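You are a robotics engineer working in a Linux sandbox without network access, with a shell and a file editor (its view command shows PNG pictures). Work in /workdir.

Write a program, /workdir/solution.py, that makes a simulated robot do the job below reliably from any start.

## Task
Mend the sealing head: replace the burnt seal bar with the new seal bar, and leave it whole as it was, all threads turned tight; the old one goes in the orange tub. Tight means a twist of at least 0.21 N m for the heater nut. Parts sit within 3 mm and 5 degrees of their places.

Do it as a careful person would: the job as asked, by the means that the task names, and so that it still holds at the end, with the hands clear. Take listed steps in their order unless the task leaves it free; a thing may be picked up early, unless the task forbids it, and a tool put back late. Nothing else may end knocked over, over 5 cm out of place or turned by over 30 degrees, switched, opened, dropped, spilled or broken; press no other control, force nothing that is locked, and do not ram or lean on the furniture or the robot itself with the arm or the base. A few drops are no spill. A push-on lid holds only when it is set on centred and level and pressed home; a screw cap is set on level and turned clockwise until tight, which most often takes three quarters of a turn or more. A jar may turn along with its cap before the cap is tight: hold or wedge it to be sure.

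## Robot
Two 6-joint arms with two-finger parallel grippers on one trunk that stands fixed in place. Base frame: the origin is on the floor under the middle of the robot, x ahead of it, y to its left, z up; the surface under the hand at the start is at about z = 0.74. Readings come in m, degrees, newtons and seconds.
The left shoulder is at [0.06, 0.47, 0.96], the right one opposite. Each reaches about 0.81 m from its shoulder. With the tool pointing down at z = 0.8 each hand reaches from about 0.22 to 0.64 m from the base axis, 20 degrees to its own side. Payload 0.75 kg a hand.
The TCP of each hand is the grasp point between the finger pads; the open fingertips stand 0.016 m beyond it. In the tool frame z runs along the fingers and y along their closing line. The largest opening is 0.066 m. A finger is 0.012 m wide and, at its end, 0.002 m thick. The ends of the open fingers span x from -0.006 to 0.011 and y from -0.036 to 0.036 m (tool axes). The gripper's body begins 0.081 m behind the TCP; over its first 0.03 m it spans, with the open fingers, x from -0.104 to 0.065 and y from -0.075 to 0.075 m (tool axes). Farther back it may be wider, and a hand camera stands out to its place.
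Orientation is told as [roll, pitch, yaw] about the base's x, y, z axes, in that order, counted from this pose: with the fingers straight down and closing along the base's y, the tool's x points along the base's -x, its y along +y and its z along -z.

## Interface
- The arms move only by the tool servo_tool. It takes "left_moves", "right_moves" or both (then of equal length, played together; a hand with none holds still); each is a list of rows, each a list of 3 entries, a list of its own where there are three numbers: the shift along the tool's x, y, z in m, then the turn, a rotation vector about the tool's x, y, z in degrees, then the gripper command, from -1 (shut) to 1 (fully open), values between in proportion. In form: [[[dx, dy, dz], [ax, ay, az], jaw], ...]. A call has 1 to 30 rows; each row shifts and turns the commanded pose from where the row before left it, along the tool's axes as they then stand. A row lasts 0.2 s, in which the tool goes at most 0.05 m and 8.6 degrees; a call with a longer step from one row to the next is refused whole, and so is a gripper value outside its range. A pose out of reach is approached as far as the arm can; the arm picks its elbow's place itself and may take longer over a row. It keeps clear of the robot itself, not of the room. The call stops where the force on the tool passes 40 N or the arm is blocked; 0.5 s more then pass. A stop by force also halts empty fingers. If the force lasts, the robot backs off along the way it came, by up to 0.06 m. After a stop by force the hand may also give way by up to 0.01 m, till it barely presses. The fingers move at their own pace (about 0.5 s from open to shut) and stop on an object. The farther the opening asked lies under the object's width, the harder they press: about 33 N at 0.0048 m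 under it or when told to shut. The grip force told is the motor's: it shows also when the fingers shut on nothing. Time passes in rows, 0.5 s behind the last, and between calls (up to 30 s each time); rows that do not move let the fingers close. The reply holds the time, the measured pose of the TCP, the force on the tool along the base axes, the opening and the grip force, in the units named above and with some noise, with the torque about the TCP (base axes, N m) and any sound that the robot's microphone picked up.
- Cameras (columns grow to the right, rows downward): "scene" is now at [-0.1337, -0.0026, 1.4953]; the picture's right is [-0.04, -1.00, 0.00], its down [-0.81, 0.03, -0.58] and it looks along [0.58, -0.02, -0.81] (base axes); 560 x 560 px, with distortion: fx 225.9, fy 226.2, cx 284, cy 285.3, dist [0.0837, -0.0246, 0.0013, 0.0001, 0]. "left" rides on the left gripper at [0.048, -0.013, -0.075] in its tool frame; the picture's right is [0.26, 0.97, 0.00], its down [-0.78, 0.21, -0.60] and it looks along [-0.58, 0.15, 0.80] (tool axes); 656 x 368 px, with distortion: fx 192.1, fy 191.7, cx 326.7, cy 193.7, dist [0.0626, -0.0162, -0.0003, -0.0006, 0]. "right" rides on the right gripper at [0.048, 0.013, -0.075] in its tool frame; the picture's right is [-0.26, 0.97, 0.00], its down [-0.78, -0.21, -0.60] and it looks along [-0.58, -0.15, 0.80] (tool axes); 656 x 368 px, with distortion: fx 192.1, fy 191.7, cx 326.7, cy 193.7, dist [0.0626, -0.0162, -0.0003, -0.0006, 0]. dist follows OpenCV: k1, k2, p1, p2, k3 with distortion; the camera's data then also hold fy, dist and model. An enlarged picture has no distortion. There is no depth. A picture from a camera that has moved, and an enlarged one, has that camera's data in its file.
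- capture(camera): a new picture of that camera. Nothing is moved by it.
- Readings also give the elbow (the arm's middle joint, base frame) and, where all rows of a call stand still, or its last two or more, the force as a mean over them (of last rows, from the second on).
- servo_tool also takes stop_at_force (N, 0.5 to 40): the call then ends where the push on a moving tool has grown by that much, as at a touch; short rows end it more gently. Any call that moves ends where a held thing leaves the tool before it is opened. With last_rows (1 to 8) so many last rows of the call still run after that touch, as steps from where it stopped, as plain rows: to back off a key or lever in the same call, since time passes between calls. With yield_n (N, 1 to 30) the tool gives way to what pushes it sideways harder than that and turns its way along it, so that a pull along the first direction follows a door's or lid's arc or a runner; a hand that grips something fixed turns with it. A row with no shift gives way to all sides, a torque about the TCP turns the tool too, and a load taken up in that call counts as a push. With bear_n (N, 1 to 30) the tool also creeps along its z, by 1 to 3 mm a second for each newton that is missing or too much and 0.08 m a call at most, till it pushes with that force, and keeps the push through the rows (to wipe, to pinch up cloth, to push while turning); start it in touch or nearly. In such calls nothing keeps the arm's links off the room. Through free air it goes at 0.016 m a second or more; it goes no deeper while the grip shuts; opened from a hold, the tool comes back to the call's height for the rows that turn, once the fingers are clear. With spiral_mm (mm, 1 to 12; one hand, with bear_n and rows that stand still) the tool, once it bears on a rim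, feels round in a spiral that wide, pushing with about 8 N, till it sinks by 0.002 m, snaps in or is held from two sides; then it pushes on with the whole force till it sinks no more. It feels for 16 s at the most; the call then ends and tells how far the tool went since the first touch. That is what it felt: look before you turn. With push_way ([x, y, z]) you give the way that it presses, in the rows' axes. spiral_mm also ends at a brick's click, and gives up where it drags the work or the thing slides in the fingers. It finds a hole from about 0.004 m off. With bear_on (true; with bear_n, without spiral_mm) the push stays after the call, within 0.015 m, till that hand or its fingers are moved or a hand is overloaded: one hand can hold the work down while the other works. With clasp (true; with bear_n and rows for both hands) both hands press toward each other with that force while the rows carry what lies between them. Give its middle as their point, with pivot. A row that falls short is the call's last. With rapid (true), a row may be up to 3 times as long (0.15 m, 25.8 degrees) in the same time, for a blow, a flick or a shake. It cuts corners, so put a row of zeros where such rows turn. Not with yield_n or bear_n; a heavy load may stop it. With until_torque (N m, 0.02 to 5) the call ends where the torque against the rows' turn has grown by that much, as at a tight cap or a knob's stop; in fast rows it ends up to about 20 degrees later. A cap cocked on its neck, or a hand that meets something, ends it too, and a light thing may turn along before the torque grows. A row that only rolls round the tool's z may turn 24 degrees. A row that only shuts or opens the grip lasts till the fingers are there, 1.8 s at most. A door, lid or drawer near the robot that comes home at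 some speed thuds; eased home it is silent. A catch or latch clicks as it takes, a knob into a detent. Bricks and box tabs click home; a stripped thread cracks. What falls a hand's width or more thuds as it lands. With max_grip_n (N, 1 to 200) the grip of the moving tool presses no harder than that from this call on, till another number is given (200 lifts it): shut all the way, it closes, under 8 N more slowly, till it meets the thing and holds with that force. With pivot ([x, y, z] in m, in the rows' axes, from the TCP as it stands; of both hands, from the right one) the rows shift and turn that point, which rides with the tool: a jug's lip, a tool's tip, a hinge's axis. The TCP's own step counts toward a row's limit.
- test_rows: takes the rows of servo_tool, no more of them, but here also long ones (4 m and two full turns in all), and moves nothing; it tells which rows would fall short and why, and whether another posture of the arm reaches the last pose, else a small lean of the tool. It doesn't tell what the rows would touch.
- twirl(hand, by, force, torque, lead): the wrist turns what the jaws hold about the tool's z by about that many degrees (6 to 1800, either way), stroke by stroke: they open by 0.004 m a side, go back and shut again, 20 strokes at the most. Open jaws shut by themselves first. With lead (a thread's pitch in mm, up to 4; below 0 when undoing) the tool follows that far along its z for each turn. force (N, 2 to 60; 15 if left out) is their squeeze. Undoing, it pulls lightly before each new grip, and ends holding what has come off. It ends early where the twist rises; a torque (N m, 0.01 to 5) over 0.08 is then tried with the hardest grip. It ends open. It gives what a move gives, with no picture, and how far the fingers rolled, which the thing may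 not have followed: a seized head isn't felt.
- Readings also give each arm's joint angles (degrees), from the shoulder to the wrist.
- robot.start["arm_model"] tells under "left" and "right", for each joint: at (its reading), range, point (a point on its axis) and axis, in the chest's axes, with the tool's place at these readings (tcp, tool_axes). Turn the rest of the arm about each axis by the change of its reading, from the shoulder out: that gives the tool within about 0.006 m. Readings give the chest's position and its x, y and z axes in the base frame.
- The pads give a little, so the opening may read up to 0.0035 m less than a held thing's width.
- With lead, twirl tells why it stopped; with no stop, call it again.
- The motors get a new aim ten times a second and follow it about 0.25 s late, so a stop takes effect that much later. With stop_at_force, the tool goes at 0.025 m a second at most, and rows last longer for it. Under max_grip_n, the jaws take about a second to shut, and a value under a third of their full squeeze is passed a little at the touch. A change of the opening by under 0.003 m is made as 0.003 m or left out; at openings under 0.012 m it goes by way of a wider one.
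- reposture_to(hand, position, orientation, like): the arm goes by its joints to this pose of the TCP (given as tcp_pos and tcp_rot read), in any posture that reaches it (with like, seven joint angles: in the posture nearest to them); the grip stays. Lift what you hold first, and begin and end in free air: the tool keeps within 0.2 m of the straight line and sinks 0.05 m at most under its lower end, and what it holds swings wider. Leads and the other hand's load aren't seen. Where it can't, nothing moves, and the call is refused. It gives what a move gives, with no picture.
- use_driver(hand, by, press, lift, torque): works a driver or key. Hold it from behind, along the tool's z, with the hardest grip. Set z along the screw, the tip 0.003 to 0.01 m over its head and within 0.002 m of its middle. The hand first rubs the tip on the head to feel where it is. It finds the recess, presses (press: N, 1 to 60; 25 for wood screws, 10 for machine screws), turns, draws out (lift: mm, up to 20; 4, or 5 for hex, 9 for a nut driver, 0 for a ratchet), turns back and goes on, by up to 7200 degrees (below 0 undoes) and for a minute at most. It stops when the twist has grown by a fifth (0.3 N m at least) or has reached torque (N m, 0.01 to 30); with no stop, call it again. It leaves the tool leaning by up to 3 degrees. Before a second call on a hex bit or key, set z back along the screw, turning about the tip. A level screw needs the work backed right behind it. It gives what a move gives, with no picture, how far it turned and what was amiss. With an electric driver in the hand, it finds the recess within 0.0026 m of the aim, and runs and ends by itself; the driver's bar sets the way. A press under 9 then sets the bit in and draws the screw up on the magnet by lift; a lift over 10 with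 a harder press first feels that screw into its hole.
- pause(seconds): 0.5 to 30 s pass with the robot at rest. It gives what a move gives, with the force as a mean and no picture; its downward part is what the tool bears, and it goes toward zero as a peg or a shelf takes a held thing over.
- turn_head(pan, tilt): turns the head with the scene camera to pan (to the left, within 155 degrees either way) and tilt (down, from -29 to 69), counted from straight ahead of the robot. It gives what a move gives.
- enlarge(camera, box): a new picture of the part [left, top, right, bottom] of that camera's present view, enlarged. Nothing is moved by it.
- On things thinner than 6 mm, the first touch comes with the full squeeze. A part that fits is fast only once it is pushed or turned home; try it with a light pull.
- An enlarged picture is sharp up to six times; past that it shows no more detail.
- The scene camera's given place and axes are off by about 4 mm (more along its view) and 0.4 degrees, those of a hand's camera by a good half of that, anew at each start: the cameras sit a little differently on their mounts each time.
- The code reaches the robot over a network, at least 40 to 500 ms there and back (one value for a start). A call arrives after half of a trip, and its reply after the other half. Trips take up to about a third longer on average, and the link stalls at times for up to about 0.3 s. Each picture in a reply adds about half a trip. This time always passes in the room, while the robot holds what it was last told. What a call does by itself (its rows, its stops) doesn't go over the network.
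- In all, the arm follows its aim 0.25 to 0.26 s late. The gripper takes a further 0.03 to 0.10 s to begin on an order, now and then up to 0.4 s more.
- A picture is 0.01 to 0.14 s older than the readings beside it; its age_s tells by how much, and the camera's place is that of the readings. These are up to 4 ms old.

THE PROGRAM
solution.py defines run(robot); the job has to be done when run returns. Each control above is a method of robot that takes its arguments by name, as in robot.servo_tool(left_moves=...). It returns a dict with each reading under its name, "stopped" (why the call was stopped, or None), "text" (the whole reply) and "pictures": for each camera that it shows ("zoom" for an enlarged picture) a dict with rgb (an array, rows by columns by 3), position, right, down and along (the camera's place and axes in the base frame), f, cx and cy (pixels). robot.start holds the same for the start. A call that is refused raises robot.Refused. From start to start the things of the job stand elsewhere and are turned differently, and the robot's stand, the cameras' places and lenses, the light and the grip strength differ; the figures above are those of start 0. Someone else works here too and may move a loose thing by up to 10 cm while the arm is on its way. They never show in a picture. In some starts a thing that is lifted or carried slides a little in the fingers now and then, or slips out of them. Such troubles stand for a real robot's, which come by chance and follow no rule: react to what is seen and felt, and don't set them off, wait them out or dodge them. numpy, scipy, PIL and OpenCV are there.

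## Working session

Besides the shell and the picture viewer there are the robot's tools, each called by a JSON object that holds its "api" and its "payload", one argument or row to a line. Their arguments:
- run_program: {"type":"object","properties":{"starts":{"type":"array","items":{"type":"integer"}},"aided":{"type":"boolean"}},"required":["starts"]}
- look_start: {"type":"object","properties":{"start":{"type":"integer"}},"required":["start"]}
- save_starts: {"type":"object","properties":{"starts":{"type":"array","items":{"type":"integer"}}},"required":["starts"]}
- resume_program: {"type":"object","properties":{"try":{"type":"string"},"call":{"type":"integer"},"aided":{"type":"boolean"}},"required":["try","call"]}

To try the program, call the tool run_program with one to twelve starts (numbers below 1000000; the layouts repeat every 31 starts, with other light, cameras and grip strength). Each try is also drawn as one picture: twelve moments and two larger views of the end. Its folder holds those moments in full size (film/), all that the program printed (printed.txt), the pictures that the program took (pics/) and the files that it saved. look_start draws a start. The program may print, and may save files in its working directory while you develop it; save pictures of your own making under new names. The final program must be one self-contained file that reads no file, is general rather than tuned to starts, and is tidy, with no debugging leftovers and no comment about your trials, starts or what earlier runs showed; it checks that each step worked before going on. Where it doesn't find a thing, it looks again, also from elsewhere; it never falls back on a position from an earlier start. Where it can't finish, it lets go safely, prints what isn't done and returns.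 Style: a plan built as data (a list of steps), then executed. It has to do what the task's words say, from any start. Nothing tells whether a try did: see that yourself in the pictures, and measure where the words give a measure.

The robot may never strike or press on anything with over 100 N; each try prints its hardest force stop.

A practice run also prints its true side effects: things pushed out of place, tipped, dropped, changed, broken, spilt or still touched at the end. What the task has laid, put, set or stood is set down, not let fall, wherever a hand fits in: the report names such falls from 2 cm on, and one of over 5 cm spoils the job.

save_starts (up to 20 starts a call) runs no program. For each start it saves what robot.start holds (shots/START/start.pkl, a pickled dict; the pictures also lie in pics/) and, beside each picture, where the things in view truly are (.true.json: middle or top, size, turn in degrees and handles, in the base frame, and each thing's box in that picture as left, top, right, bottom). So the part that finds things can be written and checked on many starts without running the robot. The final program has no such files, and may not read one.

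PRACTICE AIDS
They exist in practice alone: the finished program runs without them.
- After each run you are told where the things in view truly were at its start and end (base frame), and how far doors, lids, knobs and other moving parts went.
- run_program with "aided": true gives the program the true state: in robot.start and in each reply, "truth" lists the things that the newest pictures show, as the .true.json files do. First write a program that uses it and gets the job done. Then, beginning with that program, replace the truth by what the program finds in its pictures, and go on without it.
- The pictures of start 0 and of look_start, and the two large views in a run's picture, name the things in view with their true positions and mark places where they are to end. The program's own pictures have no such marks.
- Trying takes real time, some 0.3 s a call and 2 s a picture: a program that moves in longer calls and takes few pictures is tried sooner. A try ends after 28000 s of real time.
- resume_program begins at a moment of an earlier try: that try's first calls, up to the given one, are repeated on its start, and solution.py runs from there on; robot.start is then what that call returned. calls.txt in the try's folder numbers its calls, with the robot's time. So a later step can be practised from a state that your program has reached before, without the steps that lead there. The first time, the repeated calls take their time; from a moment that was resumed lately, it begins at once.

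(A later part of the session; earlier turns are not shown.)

```bash
cd /workdir; cat /tmp/e1.py | head -100; diff -r src /tmp/src_041 && echo same
```

```text
import sys;sys.path.insert(0,'/workdir/dev')
from ed import sub
S='/workdir/src/'
sub(S+'b_arm.py',
('''    def move(self, T, pace=0.03, free=True, force=(0, 0, 0)):
        """Go to a true pose along a straight line, `pace` metres a row; only a free move must get there."""
        if not self.anchored and self.pose()[2, 3] > TABLE + 0.11:
            self.anchor()
        chain, q0, T = self.chain, self.joints(), self.chain.within_reach(T)
        start = chain.fk(q0 + self.offsets)
        q1 = chain.posture(T) - self.offsets
        if abs(wrap(q1[5] - q0[5])) < 0.1:
            q1[5] = q0[5] + wrap(q1[5] - q0[5])
        n = int(max(norm(gap(T, start)[:3]) / pace, norm(gap(T, start)[3:]) / (8 * DEG),
                    abs(q1[5] - q0[5] - q1[0] + q0[0]) / (8 * DEG))) + 1
        lag, q, way, poses = self.lag(), q0, np.zeros(6), []
        if np.any(force):
            lag = self.lag_table(q).mean(0)
        for s in np.arange(1, n + 1) / n:
            between = q0 + s * (q1 - q0) + self.offsets
            F = pose(start[:3, 3] + s * (T[:3, 3] - start[:3, 3]), chain.fk(between)[:3, :3])
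            step = chain.ik(F, between) - self.offsets - q
            moving = np.abs(step) > 0.1 * DEG / n
            way = np.where(moving, np.sign(step), way)
            before, lag = lag, np.where(moving, np.where(step > 0, *self.lag_table(q + step)), lag)
            if not poses and np.abs(lag - before).max() > 0.5 * DEG:
                poses.append(chain.fk(q + before + 0.85 * (lag - before) + self.deflection(q, force)))
            q = q + step
            poses.append(chain.fk(q + lag + self.deflection(q, force)))
        done = self.follow(poses)
        if free:
            if not done or norm(gap(self.pose(), T)[:3]) > 0.03:
                raise Trouble(f"the {self.side} arm was stopped on its way")
            self.learn(q0, way)
''','''    def move(self, *targets, pace=0.03, free=True, force=(0, 0, 0)):
        """Go to true poses along straight lines, `pace` metres a row; only a free move must get there."""
        if not self.anchored and self.pose()[2, 3] > TABLE + 0.11:
            self.anchor()
        chain, q, way, poses = self.chain, self.joints(), np.zeros(6), []
        lag = self.lag_table(q).mean(0) if np.any(force) else self.lag()
        for T in targets:
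            q0, course = q, chain.course(q + self.offsets, T, pace) - self.offsets
            for k, step in enumerate(np.diff(course, axis=0)):
                moving = np.abs(step) > 0.1 * DEG / (len(course) - 1)
                way = np.where(moving, np.sign(step), way)
                before, lag = lag, np.where(moving, np.where(step > 0, *self.lag_table(q + step)), lag)
                if k == 0 and np.abs(lag - before).max() > 0.5 * DEG:
                    poses.append(chain.fk(q + before + 0.85 * (lag - before) + self.deflection(q, force)))
                q = q + step
                poses.append(chain.fk(q + lag + self.deflection(q, force)))
        done = self.follow(poses)
        if free:
            if not done or norm(gap(self.pose(), T)[:3]) > 0.03:
                raise Trouble(f"the {self.side} arm was stopped on its way")
            self.learn(q0, way)
'''),
('''        raise Trouble("the place is out of reach")
''','''        raise Trouble("the place is out of reach")

    def course(self, q0, T, pace):
        """Joint angles, row by row, that take the tool from q0 along a straight line to T."""
        start, T = self.fk(q0), self.within_reach(T)
        q1 = self.posture(T)
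        if abs(wrap(q1[5] - q0[5])) < 0.1:
            q1[5] = q0[5] + wrap(q1[5] - q0[5])
        n = int(max(norm(gap(T, start)[:3]) / pace, norm(gap(T, start)[3:]) / (8 * DEG),
                    abs(q1[5] - q0[5] - q1[0] + q0[0]) / (8 * DEG))) + 2
        return np.array([self.ik(pose(p, self.fk(q)[:3, :3]), q)
                         for p, q in zip(np.linspace(start[:3, 3], T[:3, 3], n), np.linspace(q0, q1, n))])
'''))
sub(S+'c_sight.py',
('''def guesses(view''','''def support(view, T, solids):
    """What speaks for the solids lying at T: the outline that shows, less some of what is missing."""
    total = 0.0
    for solid, _, uv, normals, worth in outline(view, inv(view.pose) @ T, solids, 3.0):
        offset, strength = edges(view.channel(solid.channel), uv, normals, 3)
        total += worth @ (np.clip((strength - 0.04) / 0.1, 0, 1) * (np.abs(offset) < 1.5) - 0.3)
    return total


def guesses(view'''))
sub(S+'d_shapes.py',
('''def screws(xs, y, z, radius, channel):
    return [mark(ring(x, y, radius, [z], 12), channel) for x in xs]


BAR_SCREWS = screws((-0.018, 0.018), 0, 0.0199, 0.0024, "any")


def bar(channel):
    return [Solid(box(0.0293, (-0.0118, 0.0118), (0.0008, 0.0194), 0.0004), channel),
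            mark(box(0.029, (-0.0115, 0.0115), (0.0196, 0.0196)), "any"), *BAR_SCREWS]
''','''def screws(xs, y, z, radius, channel, weight=1.0):
    return [mark(ring(x, y, radius, [z], 12), channel, weight) for x in xs]


def flats(half_x, half_y, zs, weight=1.0):
    return [mark(box(half_x, (-half_y, half_y), (z, z)), "any", weight) for z in zs]


same
```

```bash
cd /workdir; wc -l src/*.py dev/*.py | tail -80; cat dev/ed.py
```

```text
    14 dev/ch2.py
    33 dev/ctl.py
     5 dev/drift.py
     4 dev/drift2.py
     9 dev/dry.py
    26 dev/ds.py
     6 dev/ed.py
    20 dev/ex1.py
    56 dev/ex2.py
    51 dev/ex3.py
    39 dev/ex4.py
    39 dev/exp.py
    12 dev/exv.py
    13 dev/fm.py
   156 dev/hook.py
    41 dev/ins.py
    21 dev/jl.py
    97 dev/job.py
    11 dev/jr.py
    47 dev/kin.py
    22 dev/lagreg.py
    17 dev/lay.py
    17 dev/lg.py
    30 dev/lg2.py
    33 dev/loose.py
    29 dev/lr2.py
    14 dev/mk.py
     5 dev/mkx.py
    15 dev/model.py
    14 dev/mont.py
     8 dev/pl.py
    39 dev/rise.py
    20 dev/rise2.py
    21 dev/rise3.py
    10 dev/rp.py
    25 dev/sc1.py
    30 dev/sc2.py
    22 dev/sc3.py
    34 dev/sc4.py
    16 dev/sc5.py
    15 dev/sc6.py
    21 dev/seat.py
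    16 dev/slips.py
    23 dev/st.py
    18 dev/sv.py
    15 dev/sv2.py
    19 dev/sv3.py
    14 dev/sv4.py
    15 dev/t1.py
    43 dev/t10.py
    11 dev/t11.py
    15 dev/t12.py
    15 dev/t13.py
    15 dev/t14.py
    44 dev/t15.py
     7 dev/t16.py
     7 dev/t17.py
     7 dev/t18.py
    20 dev/t2.py
     9 dev/t3.py
     8 dev/t4.py
    21 dev/t5.py
    29 dev/t6.py
     7 dev/t7.py
    30 dev/t8.py
    21 dev/t9.py
    13 dev/tb.py
    11 dev/test_bar.py
     9 dev/tt.py
    28 dev/un1.py
    30 dev/un2.py
   111 dev/vis.py
    13 dev/vw.py
    79 dev/x_col.py
    26 dev/x_ledge.py
    16 dev/x_rep.py
    31 dev/x_spi.py
    25 dev/x_wig.py
    12 dev/yaw.py
  3759 total
def sub(f,*pairs):
    p='/workdir/src/'+f;s=open(p).read()
    for a,b in pairs:
        assert s.count(a)==1,(f,a,s.count(a))
        s=s.replace(a,b)
    open(p,'w').write(s)
```

```bash
cd /workdir; sed -i "s/sub(S+'/sub('/" /tmp/e1.py; python3 /tmp/e1.py && echo ok; wc -l src/*.py; cat src/a_geom.py src/b_arm.py
```

```text
ok
  100 src/a_geom.py
  270 src/b_arm.py
  214 src/c_sight.py
  196 src/d_shapes.py
  101 src/e_survey.py
  244 src/f_job.py
  362 src/g_moves.py
  256 src/h_plan.py
 1743 total
"""Mend the sealing head: swap the burnt seal bar for the new one and put the head together again.

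The head is drawn to a place that both arms reach, taken apart, rebuilt and pushed back. Things are
found by colour from above, then measured by fitting their outlines in enlarged hand-camera
pictures; the same fits correct the arms' readings. The job is the list PLAN at the end.
Units are metres and radians unless a name or a comment says otherwise.
"""
from contextlib import suppress
from dataclasses import dataclass, field

import cv2
import numpy as np
from scipy.ndimage import zoom
from scipy.optimize import least_squares
from scipy.spatial import ConvexHull
from scipy.spatial.transform import Rotation

TABLE = 0.74
DEG = np.pi / 180
DOWN = np.diag([-1.0, 1.0, -1.0])


class Trouble(Exception):
    """A step did not work; it may be tried again, though this has used up so many of its tries."""

    def __init__(self, words, tries=0):
        super().__init__(words)
        self.tries = tries


class Setback(Exception):
    """The head has been put together wrongly, and has to come apart again."""


# ---------------------------------------------------------------- poses

def turn(vector):
    return Rotation.from_rotvec(vector).as_matrix()


def rotvec(R):
    return Rotation.from_matrix(R[:3, :3]).as_rotvec()


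def pose(p=(0, 0, 0), R=np.eye(3)):
    T = np.eye(4)
    T[:3, :3], T[:3, 3] = R, p
    return T


def level(x, y, z, yaw=0.0):
    return pose((x, y, z), turn([0, 0, yaw]))


def inv(T):
    return pose(-T[:3, :3].T @ T[:3, 3], T[:3, :3].T)


def apply(T, points):
    return np.asarray(points, float) @ T[:3, :3].T + T[:3, 3]


def raised(T, dz):
    return pose((0, 0, dz)) @ T


def backed(T, distance):
    """A tool's pose drawn back along its fingers."""
    return T @ pose((0, 0, -distance))


def at_height(T, z):
    return raised(T, z - T[2, 3])


def yaw_of(T):
    return np.arctan2(T[1, 0], T[0, 0])


def roll_of(T):
    return np.arctan2(T[2, 1], T[2, 2])


def tilt_of(T):
    return np.arccos(np.clip(T[2, 2], -1, 1))


def wrap(angle):
    return (angle + np.pi) % (2 * np.pi) - np.pi


def gap(A, B):
    """The shift and the turn, in base axes, that take B to A."""
    return np.r_[A[:3, 3] - B[:3, 3], rotvec(A[:3, :3] @ B[:3, :3].T)]


def norm(v):
    return np.linalg.norm(v, axis=-1)


# ---------------------------------------------------------------- arms

STILL = ((0, 0, 0), (0, 0, 0))
FINEST = 0.0004          # the size of a pixel on a thing; finer pictures only add knurls and grain


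class Chain:
    """Kinematics of one arm, from the model that the robot gives."""
    JOINTS = [0, 1, 3, 4, 5, 6]

    def __init__(self, model, chest):
        axes = np.array(model["axis"])[self.JOINTS]
        mirror = -np.sign(axes[0, 2])
        self.signs = np.array([mirror, 1, 1, mirror, 1, mirror])
        self.axes = axes * (self.signs / norm(axes))[:, None]
        self.zero = self.angles(model["at"])
        self.points = np.array(model["point"])[self.JOINTS] + chest
        self.tool = pose(np.array(model["tcp"]) + chest, turn(rotvec(np.array(model["tool_axes"]).T)))
        self.shoulder = self.points[1]

    def angles(self, readings):
        """Joint angles, counted the same way round on both arms."""
        return np.array(readings)[self.JOINTS] * self.signs * DEG

    def forward(self, q):
        """The tool's pose and the Jacobian."""
        T, lines = np.eye(4), []
        for point, axis, R in zip(self.points, self.axes, turn(self.axes * (q - self.zero)[:, None])):
            lines.append((apply(T, point), T[:3, :3] @ axis))
            T = T @ pose(point - R @ point, R)
        T = T @ self.tool
        points, axes = np.array(lines).transpose(1, 0, 2)
        return T, np.c_[np.cross(axes, T[:3, 3] - points), axes].T

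    def fk(self, q):
        return self.forward(q)[0]

    def ik(self, T, q):
        q = np.array(q, float)
        for _ in range(40):
            F, J = self.forward(q)
            error = gap(T, F)
            if np.abs(error).max() < 1e-6:
                break
            step = np.linalg.solve(J.T @ J + 1e-6 * np.eye(6), J.T @ error)
            q += step * min(1, 0.5 / np.abs(step).max())
        return q

    def posture(self, T):
        """Elbow-up joint angles for a pose that points roughly down."""
        dx, dy = T[:2, 3] - self.shoulder[:2]
        bearing = -np.arctan2(dy, dx)
        q = np.array([bearing, 0.3, 1.3, 0, 1.4, 0])
        q[5] = wrap(yaw_of(T) - yaw_of(self.fk(q)))
        q = self.ik(T, q)
        q[5] = wrap(q[5])
        return q

    def span(self, T):
        """How far the wrist is from the shoulder at this pose."""
        return norm(T[:3, 3] - 0.2 * T[:3, 2] - self.shoulder)

    def within_reach(self, T):
        """The pose itself, or leaning outward just so far that the arm need not be stretched straight."""
        axis = np.cross(T[:3, 3] - self.shoulder, [0, 0, 1])
        for lean in np.arange(0, 20, 0.5) * DEG:
            leaning = pose(T[:3, 3], turn(lean * axis / norm(axis)) @ T[:3, :3])
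            if self.span(leaning) < 0.596:
                return leaning
        raise Trouble("the place is out of reach")

    def course(self, q0, T, pace):
        """Joint angles, row by row, that take the tool from q0 along a straight line to T."""
        start, T = self.fk(q0), self.within_reach(T)
        q1 = self.posture(T)
        if abs(wrap(q1[5] - q0[5])) < 0.1:
            q1[5] = q0[5] + wrap(q1[5] - q0[5])
        n = int(max(norm(gap(T, start)[:3]) / pace, norm(gap(T, start)[3:]) / (8 * DEG),
                    abs(q1[5] - q0[5] - q1[0] + q0[0]) / (8 * DEG))) + 2
        return np.array([self.ik(pose(p, self.fk(q)[:3, :3]), q)
                         for p, q in zip(np.linspace(start[:3, 3], T[:3, 3], n), np.linspace(q0, q1, n))])


class Arm:
    """One arm. Its poses are true ones: the readings corrected by joint offsets found by sight.

    Friction leaves each joint behind its command by a lag that depends on the way it last moved.
    The lags are learnt from every move and added to the next commands.
    """
    LAG_PER_REACH = np.array([[0, -1.8, 0, 0, 0, 0], [0, -4.5, 0, 0, 0, 0]]) * DEG
    STIFFNESS = np.array([200, 200, 200, 100, 100, 100])       # N m per radian

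    def __init__(self, job, side):
        self.job, self.side = job, side
        start = job.reading
        self.chain = Chain(start["arm_model"][side], np.array(start["chest position"]))
        self.command, self.anchored = self.read(), False
        self.opening = 0.066
        self.offsets = np.zeros(6)
        self.lags = np.array([[0.15, -0.2, 0, 0.2, 0.3, 0.2], [-0.15, -2.8, -0.9, -0.2, -0.25, -0.25]]) * DEG
        self.lens = View(start["pictures"][side])
        self.mount = inv(self.read()) @ self.lens.pose
        self.mount_shift = np.eye(4)
        self.sighted = False
        self.load, self.held, self.gauge = None, None, 0.0

    def get(self, name):
        return np.array(self.job.reading[f"{self.side}_{name}"])

    def read(self):
        return pose(self.get("tcp_pos"), Rotation.from_euler("xyz", self.get("tcp_rot") * DEG).as_matrix() @ DOWN)

    def joints(self):
        return self.chain.ik(self.read(), self.chain.angles(self.get("joint angles")))

    def pose(self):
        return self.chain.fk(self.joints() + self.offsets)

    def width(self):
        return float(self.get("grip_width"))

    def carried(self):
        """The pose of the part in the hand."""
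        return self.pose() @ self.held

    def distance(self, T):
        return norm(T[:2, 3] - self.chain.shoulder[:2])

    def lag_table(self, q):
        return self.lags + self.LAG_PER_REACH * (self.distance(self.chain.fk(q)) - 0.55)

    def lag(self):
        q = self.joints()
        return self.chain.ik(self.command, q) - q

    def neutral(self):
        """The command in the middle of the friction band, at which the arm neither pushes nor creeps."""
        q = self.joints()
        return self.chain.fk(q + self.lag_table(q).mean(0))

    def anchor(self):
        """At the start and after a stop the command is only roughly known; naming a pose makes it exact."""
        T = self.neutral()
        angles = Rotation.from_matrix(T[:3, :3] @ DOWN).as_euler("xyz", degrees=True)
        with suppress(self.job.robot.Refused):
            reply = self.job.call("reposture_to", hand=self.side, position=T[:3, 3].tolist(),
                                  orientation=angles.tolist(), like=self.get("joint angles").tolist())
            self.command, self.anchored = T, not reply["stopped"]

    def deflection(self, q, force):
        """How far the commands have to lead the joints for the tool to push with this force."""
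        return self.chain.forward(q)[1][:3].T @ force / self.STIFFNESS

    def play(self, rows, **options):
        """Play rows of (shift, turn); tell whether they ran to their end."""
        jaw = float(np.clip(self.opening / 0.033 - 1, -1, 1))
        for i in range(0, len(rows), 30):
            moves = [[list(map(float, shift)), [float(a / DEG) for a in by], jaw] for shift, by in rows[i:i + 30]]
            if self.job.call("servo_tool", **{self.side + "_moves": moves}, **options)["stopped"]:
                self.command, self.anchored = self.read(), False
                return False
        for shift, by in rows:
            self.command = self.command @ pose(shift, turn(by))
        return True

    def follow(self, poses, **options):
        """Command these poses, in the frame of the readings, one after the other."""
        rows, A = [], self.command
        for B in poses:
            step = inv(A) @ B
            shift, by = step[:3, 3], rotvec(step)
            n = int(max(norm(shift) / 0.048, norm(by) / (8.4 * DEG))) + 1
            rows += [(turn(by * i / n).T @ shift / n, by / n) for i in range(n)]
            A = B
        return self.play(rows, **options)

    def move(self, *targets, pace=0.03, free=True, force=(0, 0, 0)):
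        """Go to true poses along straight lines, `pace` metres a row; only a free move must get there."""
        if not self.anchored and self.pose()[2, 3] > TABLE + 0.11:
            self.anchor()
        chain, q, way, poses = self.chain, self.joints(), np.zeros(6), []
        lag = self.lag_table(q).mean(0) if np.any(force) else self.lag()
        for T in targets:
            q0, course = q, chain.course(q + self.offsets, T, pace) - self.offsets
            for k, step in enumerate(np.diff(course, axis=0)):
                moving = np.abs(step) > 0.1 * DEG / (len(course) - 1)
                way = np.where(moving, np.sign(step), way)
                before, lag = lag, np.where(moving, np.where(step > 0, *self.lag_table(q + step)), lag)
                if k == 0 and np.abs(lag - before).max() > 0.5 * DEG:
                    poses.append(chain.fk(q + before + 0.85 * (lag - before) + self.deflection(q, force)))
                q = q + step
                poses.append(chain.fk(q + lag + self.deflection(q, force)))
        done = self.follow(poses)
        if free:
            if not done or norm(gap(self.pose(), T)[:3]) > 0.03:
                raise Trouble(f"the {self.side} arm was stopped on its way")
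            self.learn(q0, way)

    def learn(self, q0, way):
        q, lag = self.joints(), self.lag()
        table = self.lag_table(q)
        for j in np.flatnonzero((q - q0) * way * self.anchored > 0.2 * DEG):
            k = int(way[j] < 0)
            surprise = np.clip(lag[j] - table[k, j], -1.5 * DEG, 1.5 * DEG)
            self.lags[[k, 1 - k], j] += np.array([0.45, 0.25]) * surprise

    def settle(self, T, across=0.0006, along=0.002, tries=6):
        """Creep up to a true pose; the stiffly running waist and shoulder rest where they can."""
        chain = self.chain
        weights = 1 / np.array([3e-4, 3e-4, 6e-4, 0.5 * DEG, 0.5 * DEG, 0.3 * DEG])
        for _ in range(tries):
            q = self.joints()
            F, J = chain.forward(q + self.offsets)
            error = gap(T, F)
            if norm(error[:2]) < across and abs(error[2]) < along and abs(error[5]) < 0.4 * DEG \
                    and norm(error[3:5]) < DEG:
                return True
            if abs(error[2]) < along / 2:
                error[2] = 0
            free = np.abs(np.linalg.solve(J, error)) > np.array([0.12, 0.45, 0, 0, 0, 0]) * DEG
            step = np.zeros(6)
            step[free] = np.linalg.lstsq(weights[:, None] * J[:, free], weights * error, rcond=None)[0]
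            way = np.sign(step) * (np.abs(step) > 0.06 * DEG)
            lag, (forth, back) = self.lag(), 0.8 * self.lag_table(q)
            lag = np.where(way > 0, np.maximum(lag, forth), np.where(way < 0, np.minimum(lag, back), lag))
            if not self.follow([chain.fk(q + step * np.abs(way) + lag)]):
                break
            self.learn(q, way)
        return False

    def relax(self):
        self.follow([self.neutral()])

    def wiggle(self, down=5, aside=12):
        """Press down while a sideways push goes round twice and fades; both in newtons."""
        q, share = self.joints(), np.linspace(0, 1, 17)
        lag = self.lag_table(q).mean(0)
        lag[1] = self.lag_table(q)[0, 1]
        pushes = aside * np.minimum(1, 2 - 2 * share) * np.exp(4j * np.pi * share)
        forces = [(push.real, push.imag, -down) for push in pushes] + [(0, 0, 0)]
        self.follow([self.chain.fk(q + lag + self.deflection(q, force)) for force in forces])

    def feel_in(self):
        """Bear lightly on a rim and feel round in a spiral till the held part sinks."""
        self.play([STILL] * 2, bear_n=4, spiral_mm=5)
        self.command, self.anchored = self.read(), False

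    def grip(self, opening):
        self.opening = opening
        self.play([STILL])

    def roll(self, to, opening, sink=0.0, pace=24 * DEG, **options):
        """Set the fingers, then turn the wrist alone; its angle grows anticlockwise as seen from above."""
        angle = to - self.joints()[5] - self.lag()[5]
        n = int(abs(angle) / pace + 0.01) + 1
        rows = [STILL] * (opening != self.opening) + [((0, 0, sink / n), (0, 0, -angle / n))] * n
        self.opening = opening
        return self.play(rows, **options)

    def view(self, points, margin):
        """An enlarged picture of where these points should be, placed by the true pose; the fingers hide some."""
        tool = self.pose()
        self.lens.pose = tool @ self.mount_shift @ self.mount
        view = self.job.enlarge(self.side, self.lens, points, margin)
        view.pose = tool @ self.mount_shift @ inv(self.read()) @ view.pose
        view.shrink(min(1, apply(inv(view.pose), points)[:, 2].mean() / view.f[0] / FINEST))
        view.screens = placed(map(Solid, fingers(self.width())), inv(view.pose) @ tool)
        return view
```

```bash
cd /workdir; cat src/c_sight.py src/d_shapes.py
```

```text
# ---------------------------------------------------------------- outlines in pictures

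SMALL_TWISTS = np.array([0, -4, 4]) * DEG


class View:
    """A picture with its camera."""

    def __init__(self, picture):
        self.rgb = np.asarray(picture["rgb"])
        self.size = np.array(self.rgb.shape[1::-1])
        axes = np.array([picture["right"], picture["down"], picture["along"]]).T
        self.pose = pose(picture["position"], turn(rotvec(axes)))
        self.f = np.array([picture["f"], picture.get("fy") or picture["f"]])
        self.centre = np.array([picture["cx"], picture["cy"]])
        self.dist = picture.get("dist")
        self.channels = {}
        self.screens = []         # solids, in the camera's frame, that stand in the way

    def shrink(self, factor):
        size = np.round(self.size * factor).astype(int)
        self.rgb = cv2.resize(self.rgb, tuple(map(int, size)), interpolation=cv2.INTER_AREA)
        self.f, self.centre = self.f * size / self.size, (self.centre + 0.5) * size / self.size - 0.5
        self.size = size

    def pixels(self, points):
        """Where points given in the camera's frame show."""
        n = points[..., :2] / np.maximum(points[..., 2:], 1e-3)
        if self.dist is not None:
            r = np.minimum((n * n).sum(-1, keepdims=True), 4.5)
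            n = n * (1 + r * (self.dist[0] + r * self.dist[1]))
        return n * self.f + self.centre

    def channel(self, name):
        """A measure of colour that drops where a thing of that colour ends; "any" has three that change."""
        if name not in self.channels:
            r, g, b = cv2.split(cv2.GaussianBlur(self.rgb.astype(np.float32) / 255, (0, 0), 0.8))
            total = r + g + b + 0.2
            self.channels[name] = np.dstack({
                "red": lambda: [3 * (r - g) / total],
                "not red": lambda: [3 * (g - r) / total],
                "yellow": lambda: [4 * (np.minimum(r, g) - b) / total],
                "warm": lambda: [2 * (r - b) / total],
                "not green": lambda: [6 * ((r + b) / 2 - g) / total],
                "dark": lambda: [-0.7 * np.log(total)],
                "any": lambda: [0.7 * np.log(total), 2 * (r - g) / total, 2 * (b - g) / total],
            }[name]())
        return self.channels[name]


def sample(image, uv):
    uv = uv.astype(np.float32)
    return np.atleast_3d(cv2.remap(image, uv[..., 0], uv[..., 1], cv2.INTER_LINEAR, borderMode=cv2.BORDER_REPLICATE))


def size_of(change):
    return change[..., 0] if change.shape[-1] == 1 else norm(change)


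class Solid:
    """A convex piece of a thing. Its outline is sought in a colour channel, if it names one."""

    def __init__(self, points, channel=None, weight=1.0, opaque=True, keep=None, loose=False):
        self.points, self.channel, self.weight = np.asarray(points, float), channel, weight
        self.keep, self.loose = keep, loose
        self.planes = np.unique(ConvexHull(self.points).equations.round(7), axis=0) if opaque else None

    def hides(self, eye, points):
        normals, distances = self.planes[:, :3], self.planes[:, 3] - 0.0007
        slope = (points - eye) @ normals.T
        with np.errstate(divide="ignore", invalid="ignore"):
            t = -(normals @ eye + distances) / slope
        enter, leave = np.where(slope < 0, t, -np.inf).max(1), np.where(slope > 0, t, np.inf).min(1)
        return (enter < leave) & (enter < 1 - 0.003 / norm(points - eye)) & (leave > 0)


def placed(solids, T, seen=False):
    """The solids at another pose; unless `seen`, they only hide things."""
    return [Solid(apply(T, s.points), s.channel if seen else None, s.weight, s.planes is not None, loose=s.loose)
            for s in solids if seen or s.planes is not None]


def corners_of(solids):
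    return np.vstack([solid.points for solid in solids])


def outline(view, M, solids, spacing):
    """For each solid: the visible points of its outline, their pixels, outward normals and worths.

    Points on long sides are worth less, so that corners and screws get their say.
    """
    eye, found = inv(M)[:3, 3], []
    for solid in solids:
        X = apply(M, solid.points)
        if solid.channel is None or X[:, 2].min() < 0.005:
            continue
        flat = X[:, :2] / X[:, 2:] * view.f
        a = cv2.convexHull(flat.astype(np.float32), returnPoints=False).ravel()
        b = np.roll(a, -1)
        lengths = norm(flat[b] - flat[a])
        run = np.r_[0, np.cumsum(lengths)]
        count = int(np.clip(run[-1] / spacing, 8, 400))
        along = (np.arange(count) + 0.5) / count * run[-1]
        k = np.searchsorted(run, along) - 1
        share = ((along - run[k]) / lengths[k])[:, None]
        points = solid.points[a[k]] * (1 - share) + solid.points[b[k]] * share
        normals = (flat[b[k]] - flat[a[k]])[:, ::-1] * [1, -1] / lengths[k, None]
        uv = view.pixels(apply(M, points))
        visible = ((uv > 4) & (uv < view.size - 5)).all(1)
        if solid.keep:
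            visible &= solid.keep(points)
        for other in solids:
            if other is not solid and other.planes is not None and visible.any():
                visible[visible] = ~other.hides(eye, points[visible])
        for screen in view.screens:
            visible &= ~screen.hides(np.zeros(3), apply(M, points))
        if visible.any():
            side = np.round(np.arctan2(*normals[visible].T) / (45 * DEG)).astype(int) % 8
            worth = solid.weight * np.minimum(1, np.sqrt(25 / spacing / np.bincount(side)[side]))
            found.append((solid, points[visible], uv[visible], normals[visible], worth))
    return found


def edges(image, uv, normals, reach):
    """The offset and the strength of the best drop along each normal."""
    step, half = (0.5, 3) if reach < 8 else (1.0, 2)
    s = np.arange(-reach - 3, reach + 3.01, step)
    line, tangents = uv[:, None] + s[:, None] * normals[:, None], normals[:, None, ::-1] * [-1, 1]
    profile = sum(sample(image, line + side * tangents) for side in (-1.5, 0, 1.5)) / 3
    drop, s = size_of(profile[:, :-2 * half] - profile[:, 2 * half:]), s[half:-half]
    i = np.clip((drop * np.exp(-0.5 * (s / reach) ** 2)).argmax(1), 1, len(s) - 2)
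    a, b, c = (drop[np.arange(len(drop)), i + k] for k in (-1, 0, 1))
    peak = np.clip(0.5 * (a - c) / np.minimum(a - 2 * b + c, -1e-6), -1, 1)
    return s[i] + peak * step, np.where((b >= a) & (b >= c), b, 0)


def fit(view, T, solids, slack, reaches=(12, 6, 3, 3), start=None):
    """The pose near T at which the solids' outlines lie on edges, and the share that does.

    `slack` is how far the pose may be off, along and about the thing's own axes. Three more numbers
    tell how far the loose solids may be shifted and turned on the others.
    """
    M, prior, x = inv(view.pose) @ T, np.diag(1 / np.square(slack)), np.zeros(len(slack))
    if start is not None:
        x[:3], x[3:6] = (inv(T) @ start)[:3, 3], rotvec(inv(T) @ start)

    def pixels(x, points, loose):
        if len(x) > 6:
            points = np.where(loose, apply(level(x[6], x[7], 0, x[8]), points), points)
        return view.pixels(apply(M @ pose(x[:3], turn(x[3:6])), points))

    for reach in reaches:
        found = outline(view, M @ pose(x[:3], turn(x[3:6])), solids, 5.0)
        if not found:
            return T, 0.0
        points, normals, worth = (np.concatenate([f[k] for f in found]) for k in (1, 3, 4))
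        loose = np.concatenate([np.full((len(p), 1), s.loose) for s, p, *_ in found])
        offset, strength = np.hstack([edges(view.channel(s.channel), pixels(x, p, s.loose), n, reach)
                                      for s, p, _, n, _ in found])
        trust = worth * np.clip((strength - 0.06) / 0.12, 0, 1)
        targets = pixels(x, points, loose) + offset[:, None] * normals

        def misses(x):
            return ((pixels(x, points, loose) - targets) * normals).sum(1)

        for k in range(4):
            miss = misses(x)
            J = np.array([misses(x + 1e-6 * e) - miss for e in np.eye(len(x))]).T / 1e-6
            scale = max(0.7, reach / (2 + 1.5 * k))
            w = trust / (1 + (miss / scale) ** 2) ** 2 / (3 * scale) ** 2
            x = x - np.linalg.solve(J.T @ (J * w[:, None]) + prior, J.T @ (w * miss) + prior @ x)
    return T @ pose(x[:3], turn(x[3:6])), float(trust[np.abs(misses(x)) < 1.5].sum() / max(worth.sum(), 15))


def support(view, T, solids):
    """What speaks for the solids lying at T: the outline that shows, less some of what is missing."""
    total = 0.0
    for solid, _, uv, normals, worth in outline(view, inv(view.pose) @ T, solids, 3.0):
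        offset, strength = edges(view.channel(solid.channel), uv, normals, 3)
        total += worth @ (np.clip((strength - 0.04) / 0.1, 0, 1) * (np.abs(offset) < 1.5) - 0.3)
    return total


def guesses(view, T, solids, spread, twists, count=4):
    """The best poses among those with the thing shifted across the view and turned on its foot."""
    reach = spread * view.f[0]
    step = max(1.5, reach / 22)
    shifts = np.stack(np.meshgrid(*[np.arange(-reach, reach + 0.01, step)] * 2), -1)
    slopes, peaks = {}, []
    for twist in twists:
        M = inv(view.pose) @ T @ level(0, 0, 0, twist)
        score = np.zeros(shifts.shape[:2], np.float32)
        for solid, points, uv, normals, worth in outline(view, M, solids, 8.0):
            if solid.channel not in slopes:
                soft = cv2.GaussianBlur(view.channel(solid.channel), (0, 0), step)
                slopes[solid.channel] = [cv2.Sobel(soft, -1, 1 - k, k, scale=-step / 3.2) for k in (0, 1)]
            places = uv[:, None] + shifts.reshape(-1, 2) * M[2, 3] / apply(M, points)[:, None, 2:]
            drop = sum(sample(slopes[solid.channel][k], places) * normals[:, k, None, None] for k in (0, 1))
            score += (worth @ (np.clip(size_of(drop), -0.1, 0.3) - 0.1)).reshape(score.shape)
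        tops = np.argwhere(score >= cv2.dilate(score, np.ones((5, 5))))
        peaks += [(score[i, j], shifts[i, j], M) for i, j in tops]
    peaks.sort(key=lambda peak: -peak[0])
    return [view.pose @ pose(np.r_[shift / view.f * M[2, 3], 0]) @ M for _, shift, M in peaks[:count]]


def best(results):
    return max(results, key=lambda result: result[1])


def search(view, T, solids, slack, spread, twists=(0,), count=4):
    """The best fit within `spread`, as an angle seen from the camera, of the pose T."""
    return best(fit(view, T, solids, slack, start=S) for S in [T] + guesses(view, T, solids, spread, twists, count))


# ---------------------------------------------------------------- shapes
# Each thing's frame lies in the middle of its underside, with x along it and z up.

def box(half_x, ys, zs, chamfer=0.0):
    lo, hi = np.array([-half_x, ys[0], zs[0]]), np.array([half_x, ys[1], zs[1] + 1e-5])
    signs = np.array([[a, b, c] for a in (-1, 1) for b in (-1, 1) for c in (-1, 1)])
    return np.vstack([(lo + hi) / 2 + signs * ((hi - lo) / 2 - chamfer * (1 - axis))
                      for axis in np.eye(3)[:3 if chamfer else 1]])


def ring(x, y, radius, zs, n=16):
    a = np.arange(n) * 2 * np.pi / n
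    return np.vstack([np.c_[x + radius * np.cos(a), y + radius * np.sin(a), np.full(n, z)] for z in zs])


def mark(points, channel, weight=1.0):
    return Solid(points, channel, weight, opaque=False)


def fingers(width):
    """The corners of both fingers in the tool's frame, from the tips back."""
    rows = [(0.016, -0.0021, 0.0077, 0.0, 0.002), (-0.02, -0.0155, 0.0143, 0.0036, 0.019),
            (-0.06, -0.03, 0.025, 0.0036, 0.035)]
    points = np.array([[x, y + width / 2, z] for z, *xy in rows for x in xy[:2] for y in xy[2:]])
    return np.array([points * [1, side, 1] for side in (-1, 1)])


BODY = np.array([[x, y, -0.081] for x in np.linspace(-0.104, 0.065, 8) for y in np.linspace(-0.075, 0.075, 6)])


def hand(width):
    """Points all over the fingers and the front of the gripper's body."""
    return np.vstack([zoom(fingers(width).reshape(2, 3, 4, 3), (1, 4, 1, 1), order=1).reshape(-1, 3), BODY])


def fingertips(width):
    return [Solid(finger[:8], "dark", opaque=False, keep=lambda p: p[:, 2] > -0.016) for finger in fingers(width)]


def screws(xs, y, z, radius, channel, weight=1.0):
    return [mark(ring(x, y, radius, [z], 12), channel, weight) for x in xs]


def flats(half_x, half_y, zs, weight=1.0):
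    return [mark(box(half_x, (-half_y, half_y), (z, z)), "any", weight) for z in zs]


def bar(channel):
    return [Solid(box(0.0293, (-0.0118, 0.0118), (0.0008, 0.0194), 0.0004), channel),
            *flats(0.029, 0.0115, [0.0196]), *screws((-0.018, 0.018), 0, 0.0199, 0.0024, "any")]


def ribbed_bar(channel, contrast):
    return [Solid(box(0.0296, (-0.0118, 0.0118), (0.003, 0.0197), 0.0006), channel),
            *[Solid(box(0.0285, ys, (0, 0.003)), "any", 0.5 * contrast) for ys in ((-0.0105, -0.008), (0.008, 0.0105))],
            *flats(0.0293, 0.0115, (0.0033, 0.0196), 0.6 * contrast),
            *screws((-0.018, 0.018), 0, 0.0199, 0.0024, "any", 3 * contrast)]


STUD_X, STUD_TOP = 0.0541, 0.076
CARRIER = [
    Solid(box(0.085, (-0.048, 0.048), (0, 0.0195))),
    mark(box(0.086, (-0.0485, 0.0485), (0.0197, 0.0197)), "not green", 0.15),
    mark(box(0.04, (-0.0411, -0.0315), (0.0221, 0.0221)), "yellow"),
    Solid(box(0.021, (0.034, 0.046), (0.022, 0.031))),
    *screws((-0.014, 0, 0.014), 0.0398, 0.0311, 0.0023, "yellow"),
    *[Solid(ring(x, 0, 0.0038, [0.022, 0.0755], 8)) for x in (-STUD_X, STUD_X)],
    *[mark(ring(x, 0, 0.003, [STUD_TOP]), "any", 2.0) for x in (-STUD_X, STUD_X)],
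]
POCKET = [Solid(box(half_x, ys, (0.022, 0.0288), 0.001) + [side * x, 0, 0], "red", 0.6)
          for side in (-1, 1) for x, half_x, ys in [(0.02315, 0.00785, (0.0131, 0.0172)),
                                                    (0.02315, 0.00785, (-0.0172, -0.0131)),
                                                    (0.03375, 0.00275, (-0.0172, 0.0172))]]
BLOCK = [
    Solid(box(0.07, (-0.0147, 0.0147), (-0.0007, 0.0184)), "red"),
    Solid(box(0.0305, (-0.0114, 0.0114), (0.018, 0.0265), 0.002), "not red", 0.5),
    *screws((-0.02, 0.02), 0, 0.0269, 0.0026, "yellow"),
    *screws((-STUD_X, STUD_X), 0, 0.0184, 0.0048, "not red"),
]
for piece in BLOCK:
    piece.loose = True
PLAY = [0.0008, 0.0008, 0.8 * DEG]       # of the block on its studs
WHOLE_BLOCK = [
    Solid(box(0.07, (-0.0147, 0.0147), (0, 0.0184)), "red", 0.5), *flats(0.07, 0.0147, (0, 0.0184), 0.5),
    Solid(box(0.0305, (-0.0114, 0.0114), (0.018, 0.0265), 0.001), "any"), *BLOCK[2:4],
    *[hole for z in (0, 0.0184) for hole in screws((-STUD_X, STUD_X), 0, z, 0.0048, "any")],
]
NUT = [
    Solid(ring(0, 0, 0.0149, [0.006, 0.018], 24), "any", 0.4), Solid(ring(0, 0, 0.0087, [0, 0.006]), "any", 0.5),
    *[mark(ring(0, 0, radius, [z], 24), "any", weight)
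      for radius, z, weight in ((0.0149, 0.018, 1), (0.0149, 0.006, 1), (0.0042, 0.018, 2), (0.0045, 0, 2))],
]
TUB = [mark(np.vstack([ring(x, y, 0.01, [0.001, 0.035]) for x in (-0.065, 0.065) for y in (-0.045, 0.045)]), "warm"),
       *[Solid(box(half_x, (y - half_y, y + half_y), (0.003, 0.034)) + [x, 0, 0]) for side in (-1, 1)
         for x, y, half_x, half_y in [(side * 0.073, 0, 0.001, 0.045), (0, side * 0.053, 0.065, 0.001)]]]


def gold(light, red, blue):
    return (blue < -0.08) & (red > -0.06) & (red < -0.7 * blue)


def orange(light, red, blue):
    return (red > 0.1) & (blue < -0.4 * red) & (red > -0.6 * blue) & (light > 0.1)


def scarlet(light, red, blue):
    return (red > 0.35) & (blue > -0.4 * red)


def brown(light, red, blue):
    return (light < 0.1) & (red > 0.03) & (blue < 0)


def steel(light, red, blue):
    return (light > 0.2) & (np.hypot(red, blue) < 0.15)


def painted(light, red, blue):
    return scarlet(light, red, blue) | gold(light, red, blue) & (blue < -0.3)


@dataclass(eq=False)
class Thing:
    """Something on the table, and what is known of it."""
    name: str
    solids: list
    colour: object                # tells its colour in the map
    length: float                 # half its length
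    patch: float                  # half the width of its coloured patch
    repeats: int                  # how often its shape repeats in a full turn
    rating: float = 0.5           # the least rating at which it counts as found
    alone: bool = True            # small, so that free ground shows around it
    width: float = 0.0            # between the fingers
    height: float = 0.02
    details: list = None          # its solids with all that tells which way up it lies
    faces: tuple = (0, 90, 180)   # the rolls, in degrees, at which it may lie on flat ground
    uprights: int = 1             # how many of the ways up in a full roll will do
    grip: float = 0.0             # height of the grasp point over its underside
    seat: tuple = (0, 0, 0)       # its place in the head
    entry: float = 0.0            # the height over its seat at which it first meets the head
    thread: float = 0.0           # the last part of that height, which it is screwed down
    close_fit: bool = False       # it has next to no play in its seat
    rise: float = 0.0             # how far it now stands over its seat
    to_go: float = 0.0            # the angle by which it is yet to be run down
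    fitted: bool = False          # in the head, as against lying at `pose`
    pose: np.ndarray = None       # as if it lay level
    lean: np.ndarray = field(default_factory=lambda: np.eye(4))     # from there to how it truly lies
    before: np.ndarray = None     # while it is carried or lost: the map's colours from before that

    def place(self, T):
        middle = np.array([0, 0, self.height / 2])
        self.pose = level(*apply(T, middle) - middle, yaw_of(T))
        self.lean = inv(self.pose) @ T

    def shape(self, T):
        """What is to be seen of it at T."""
        return placed(self.details if self.fallen() else self.solids, T, seen=True)

    def fallen(self):
        return tilt_of(self.lean) > 20 * DEG

    def slant(self, T):
        """The roll that has to be undone to stand it up from T; upside down, it counts as above 0."""
        return (wrap(roll_of(T) * self.uprights - 45 * DEG) + 45 * DEG) / self.uprights

    def corners(self, T):
        return apply(T, corners_of(self.solids))

    def lowest(self, T):
        return self.corners(T)[:, 2].min()

    def twists(self, most=180):
        """The turns of up to so many degrees at which it looks different."""
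        return np.array([a for a in range(-most, most + 1, 10) if -180 < a * self.repeats <= 180]) * DEG

    def lies_at(self, T):
        return (self.pose is not None and norm(T[:2, 3] - self.pose[:2, 3]) < 0.025
                and abs(wrap((yaw_of(T) - yaw_of(self.pose)) * self.repeats)) < 12 * DEG * self.repeats)


def make_things():
    nut = dict(solids=NUT, details=NUT, colour=steel, length=0.0145, patch=0.008, repeats=36, rating=0.9, width=0.0284,
               height=0.018, faces=(0, 45, 90, 180), grip=0.02, entry=0.016, thread=0.007, fitted=True)
    seal = dict(length=0.03, patch=0.008, repeats=2, width=0.0234, grip=0.024, seat=(0, 0, 0.022), entry=0.007,
                close_fit=True)
    return {thing.name: thing for thing in (
        Thing("head", CARRIER, painted, 0.085, 0.012, 1, alone=False),
        Thing("tub", TUB, orange, 0.075, 0.03, 2, alone=False),
        Thing("heater block", BLOCK, scarlet, 0.07, 0.008, 2, width=0.0294, height=0.026, details=WHOLE_BLOCK,
              grip=0.021, seat=(0, 0, 0.042), entry=0.034, fitted=True),
        Thing("burnt bar", bar("dark"), brown, details=ribbed_bar("dark", 0.5), uprights=4, fitted=True, **seal),
        Thing("new bar", bar("yellow"), gold, details=ribbed_bar("yellow", 1), **seal),
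        Thing("left nut", seat=(-STUD_X, 0, 0.06), **nut),
        Thing("right nut", seat=(STUD_X, 0, 0.06), **nut))}
```

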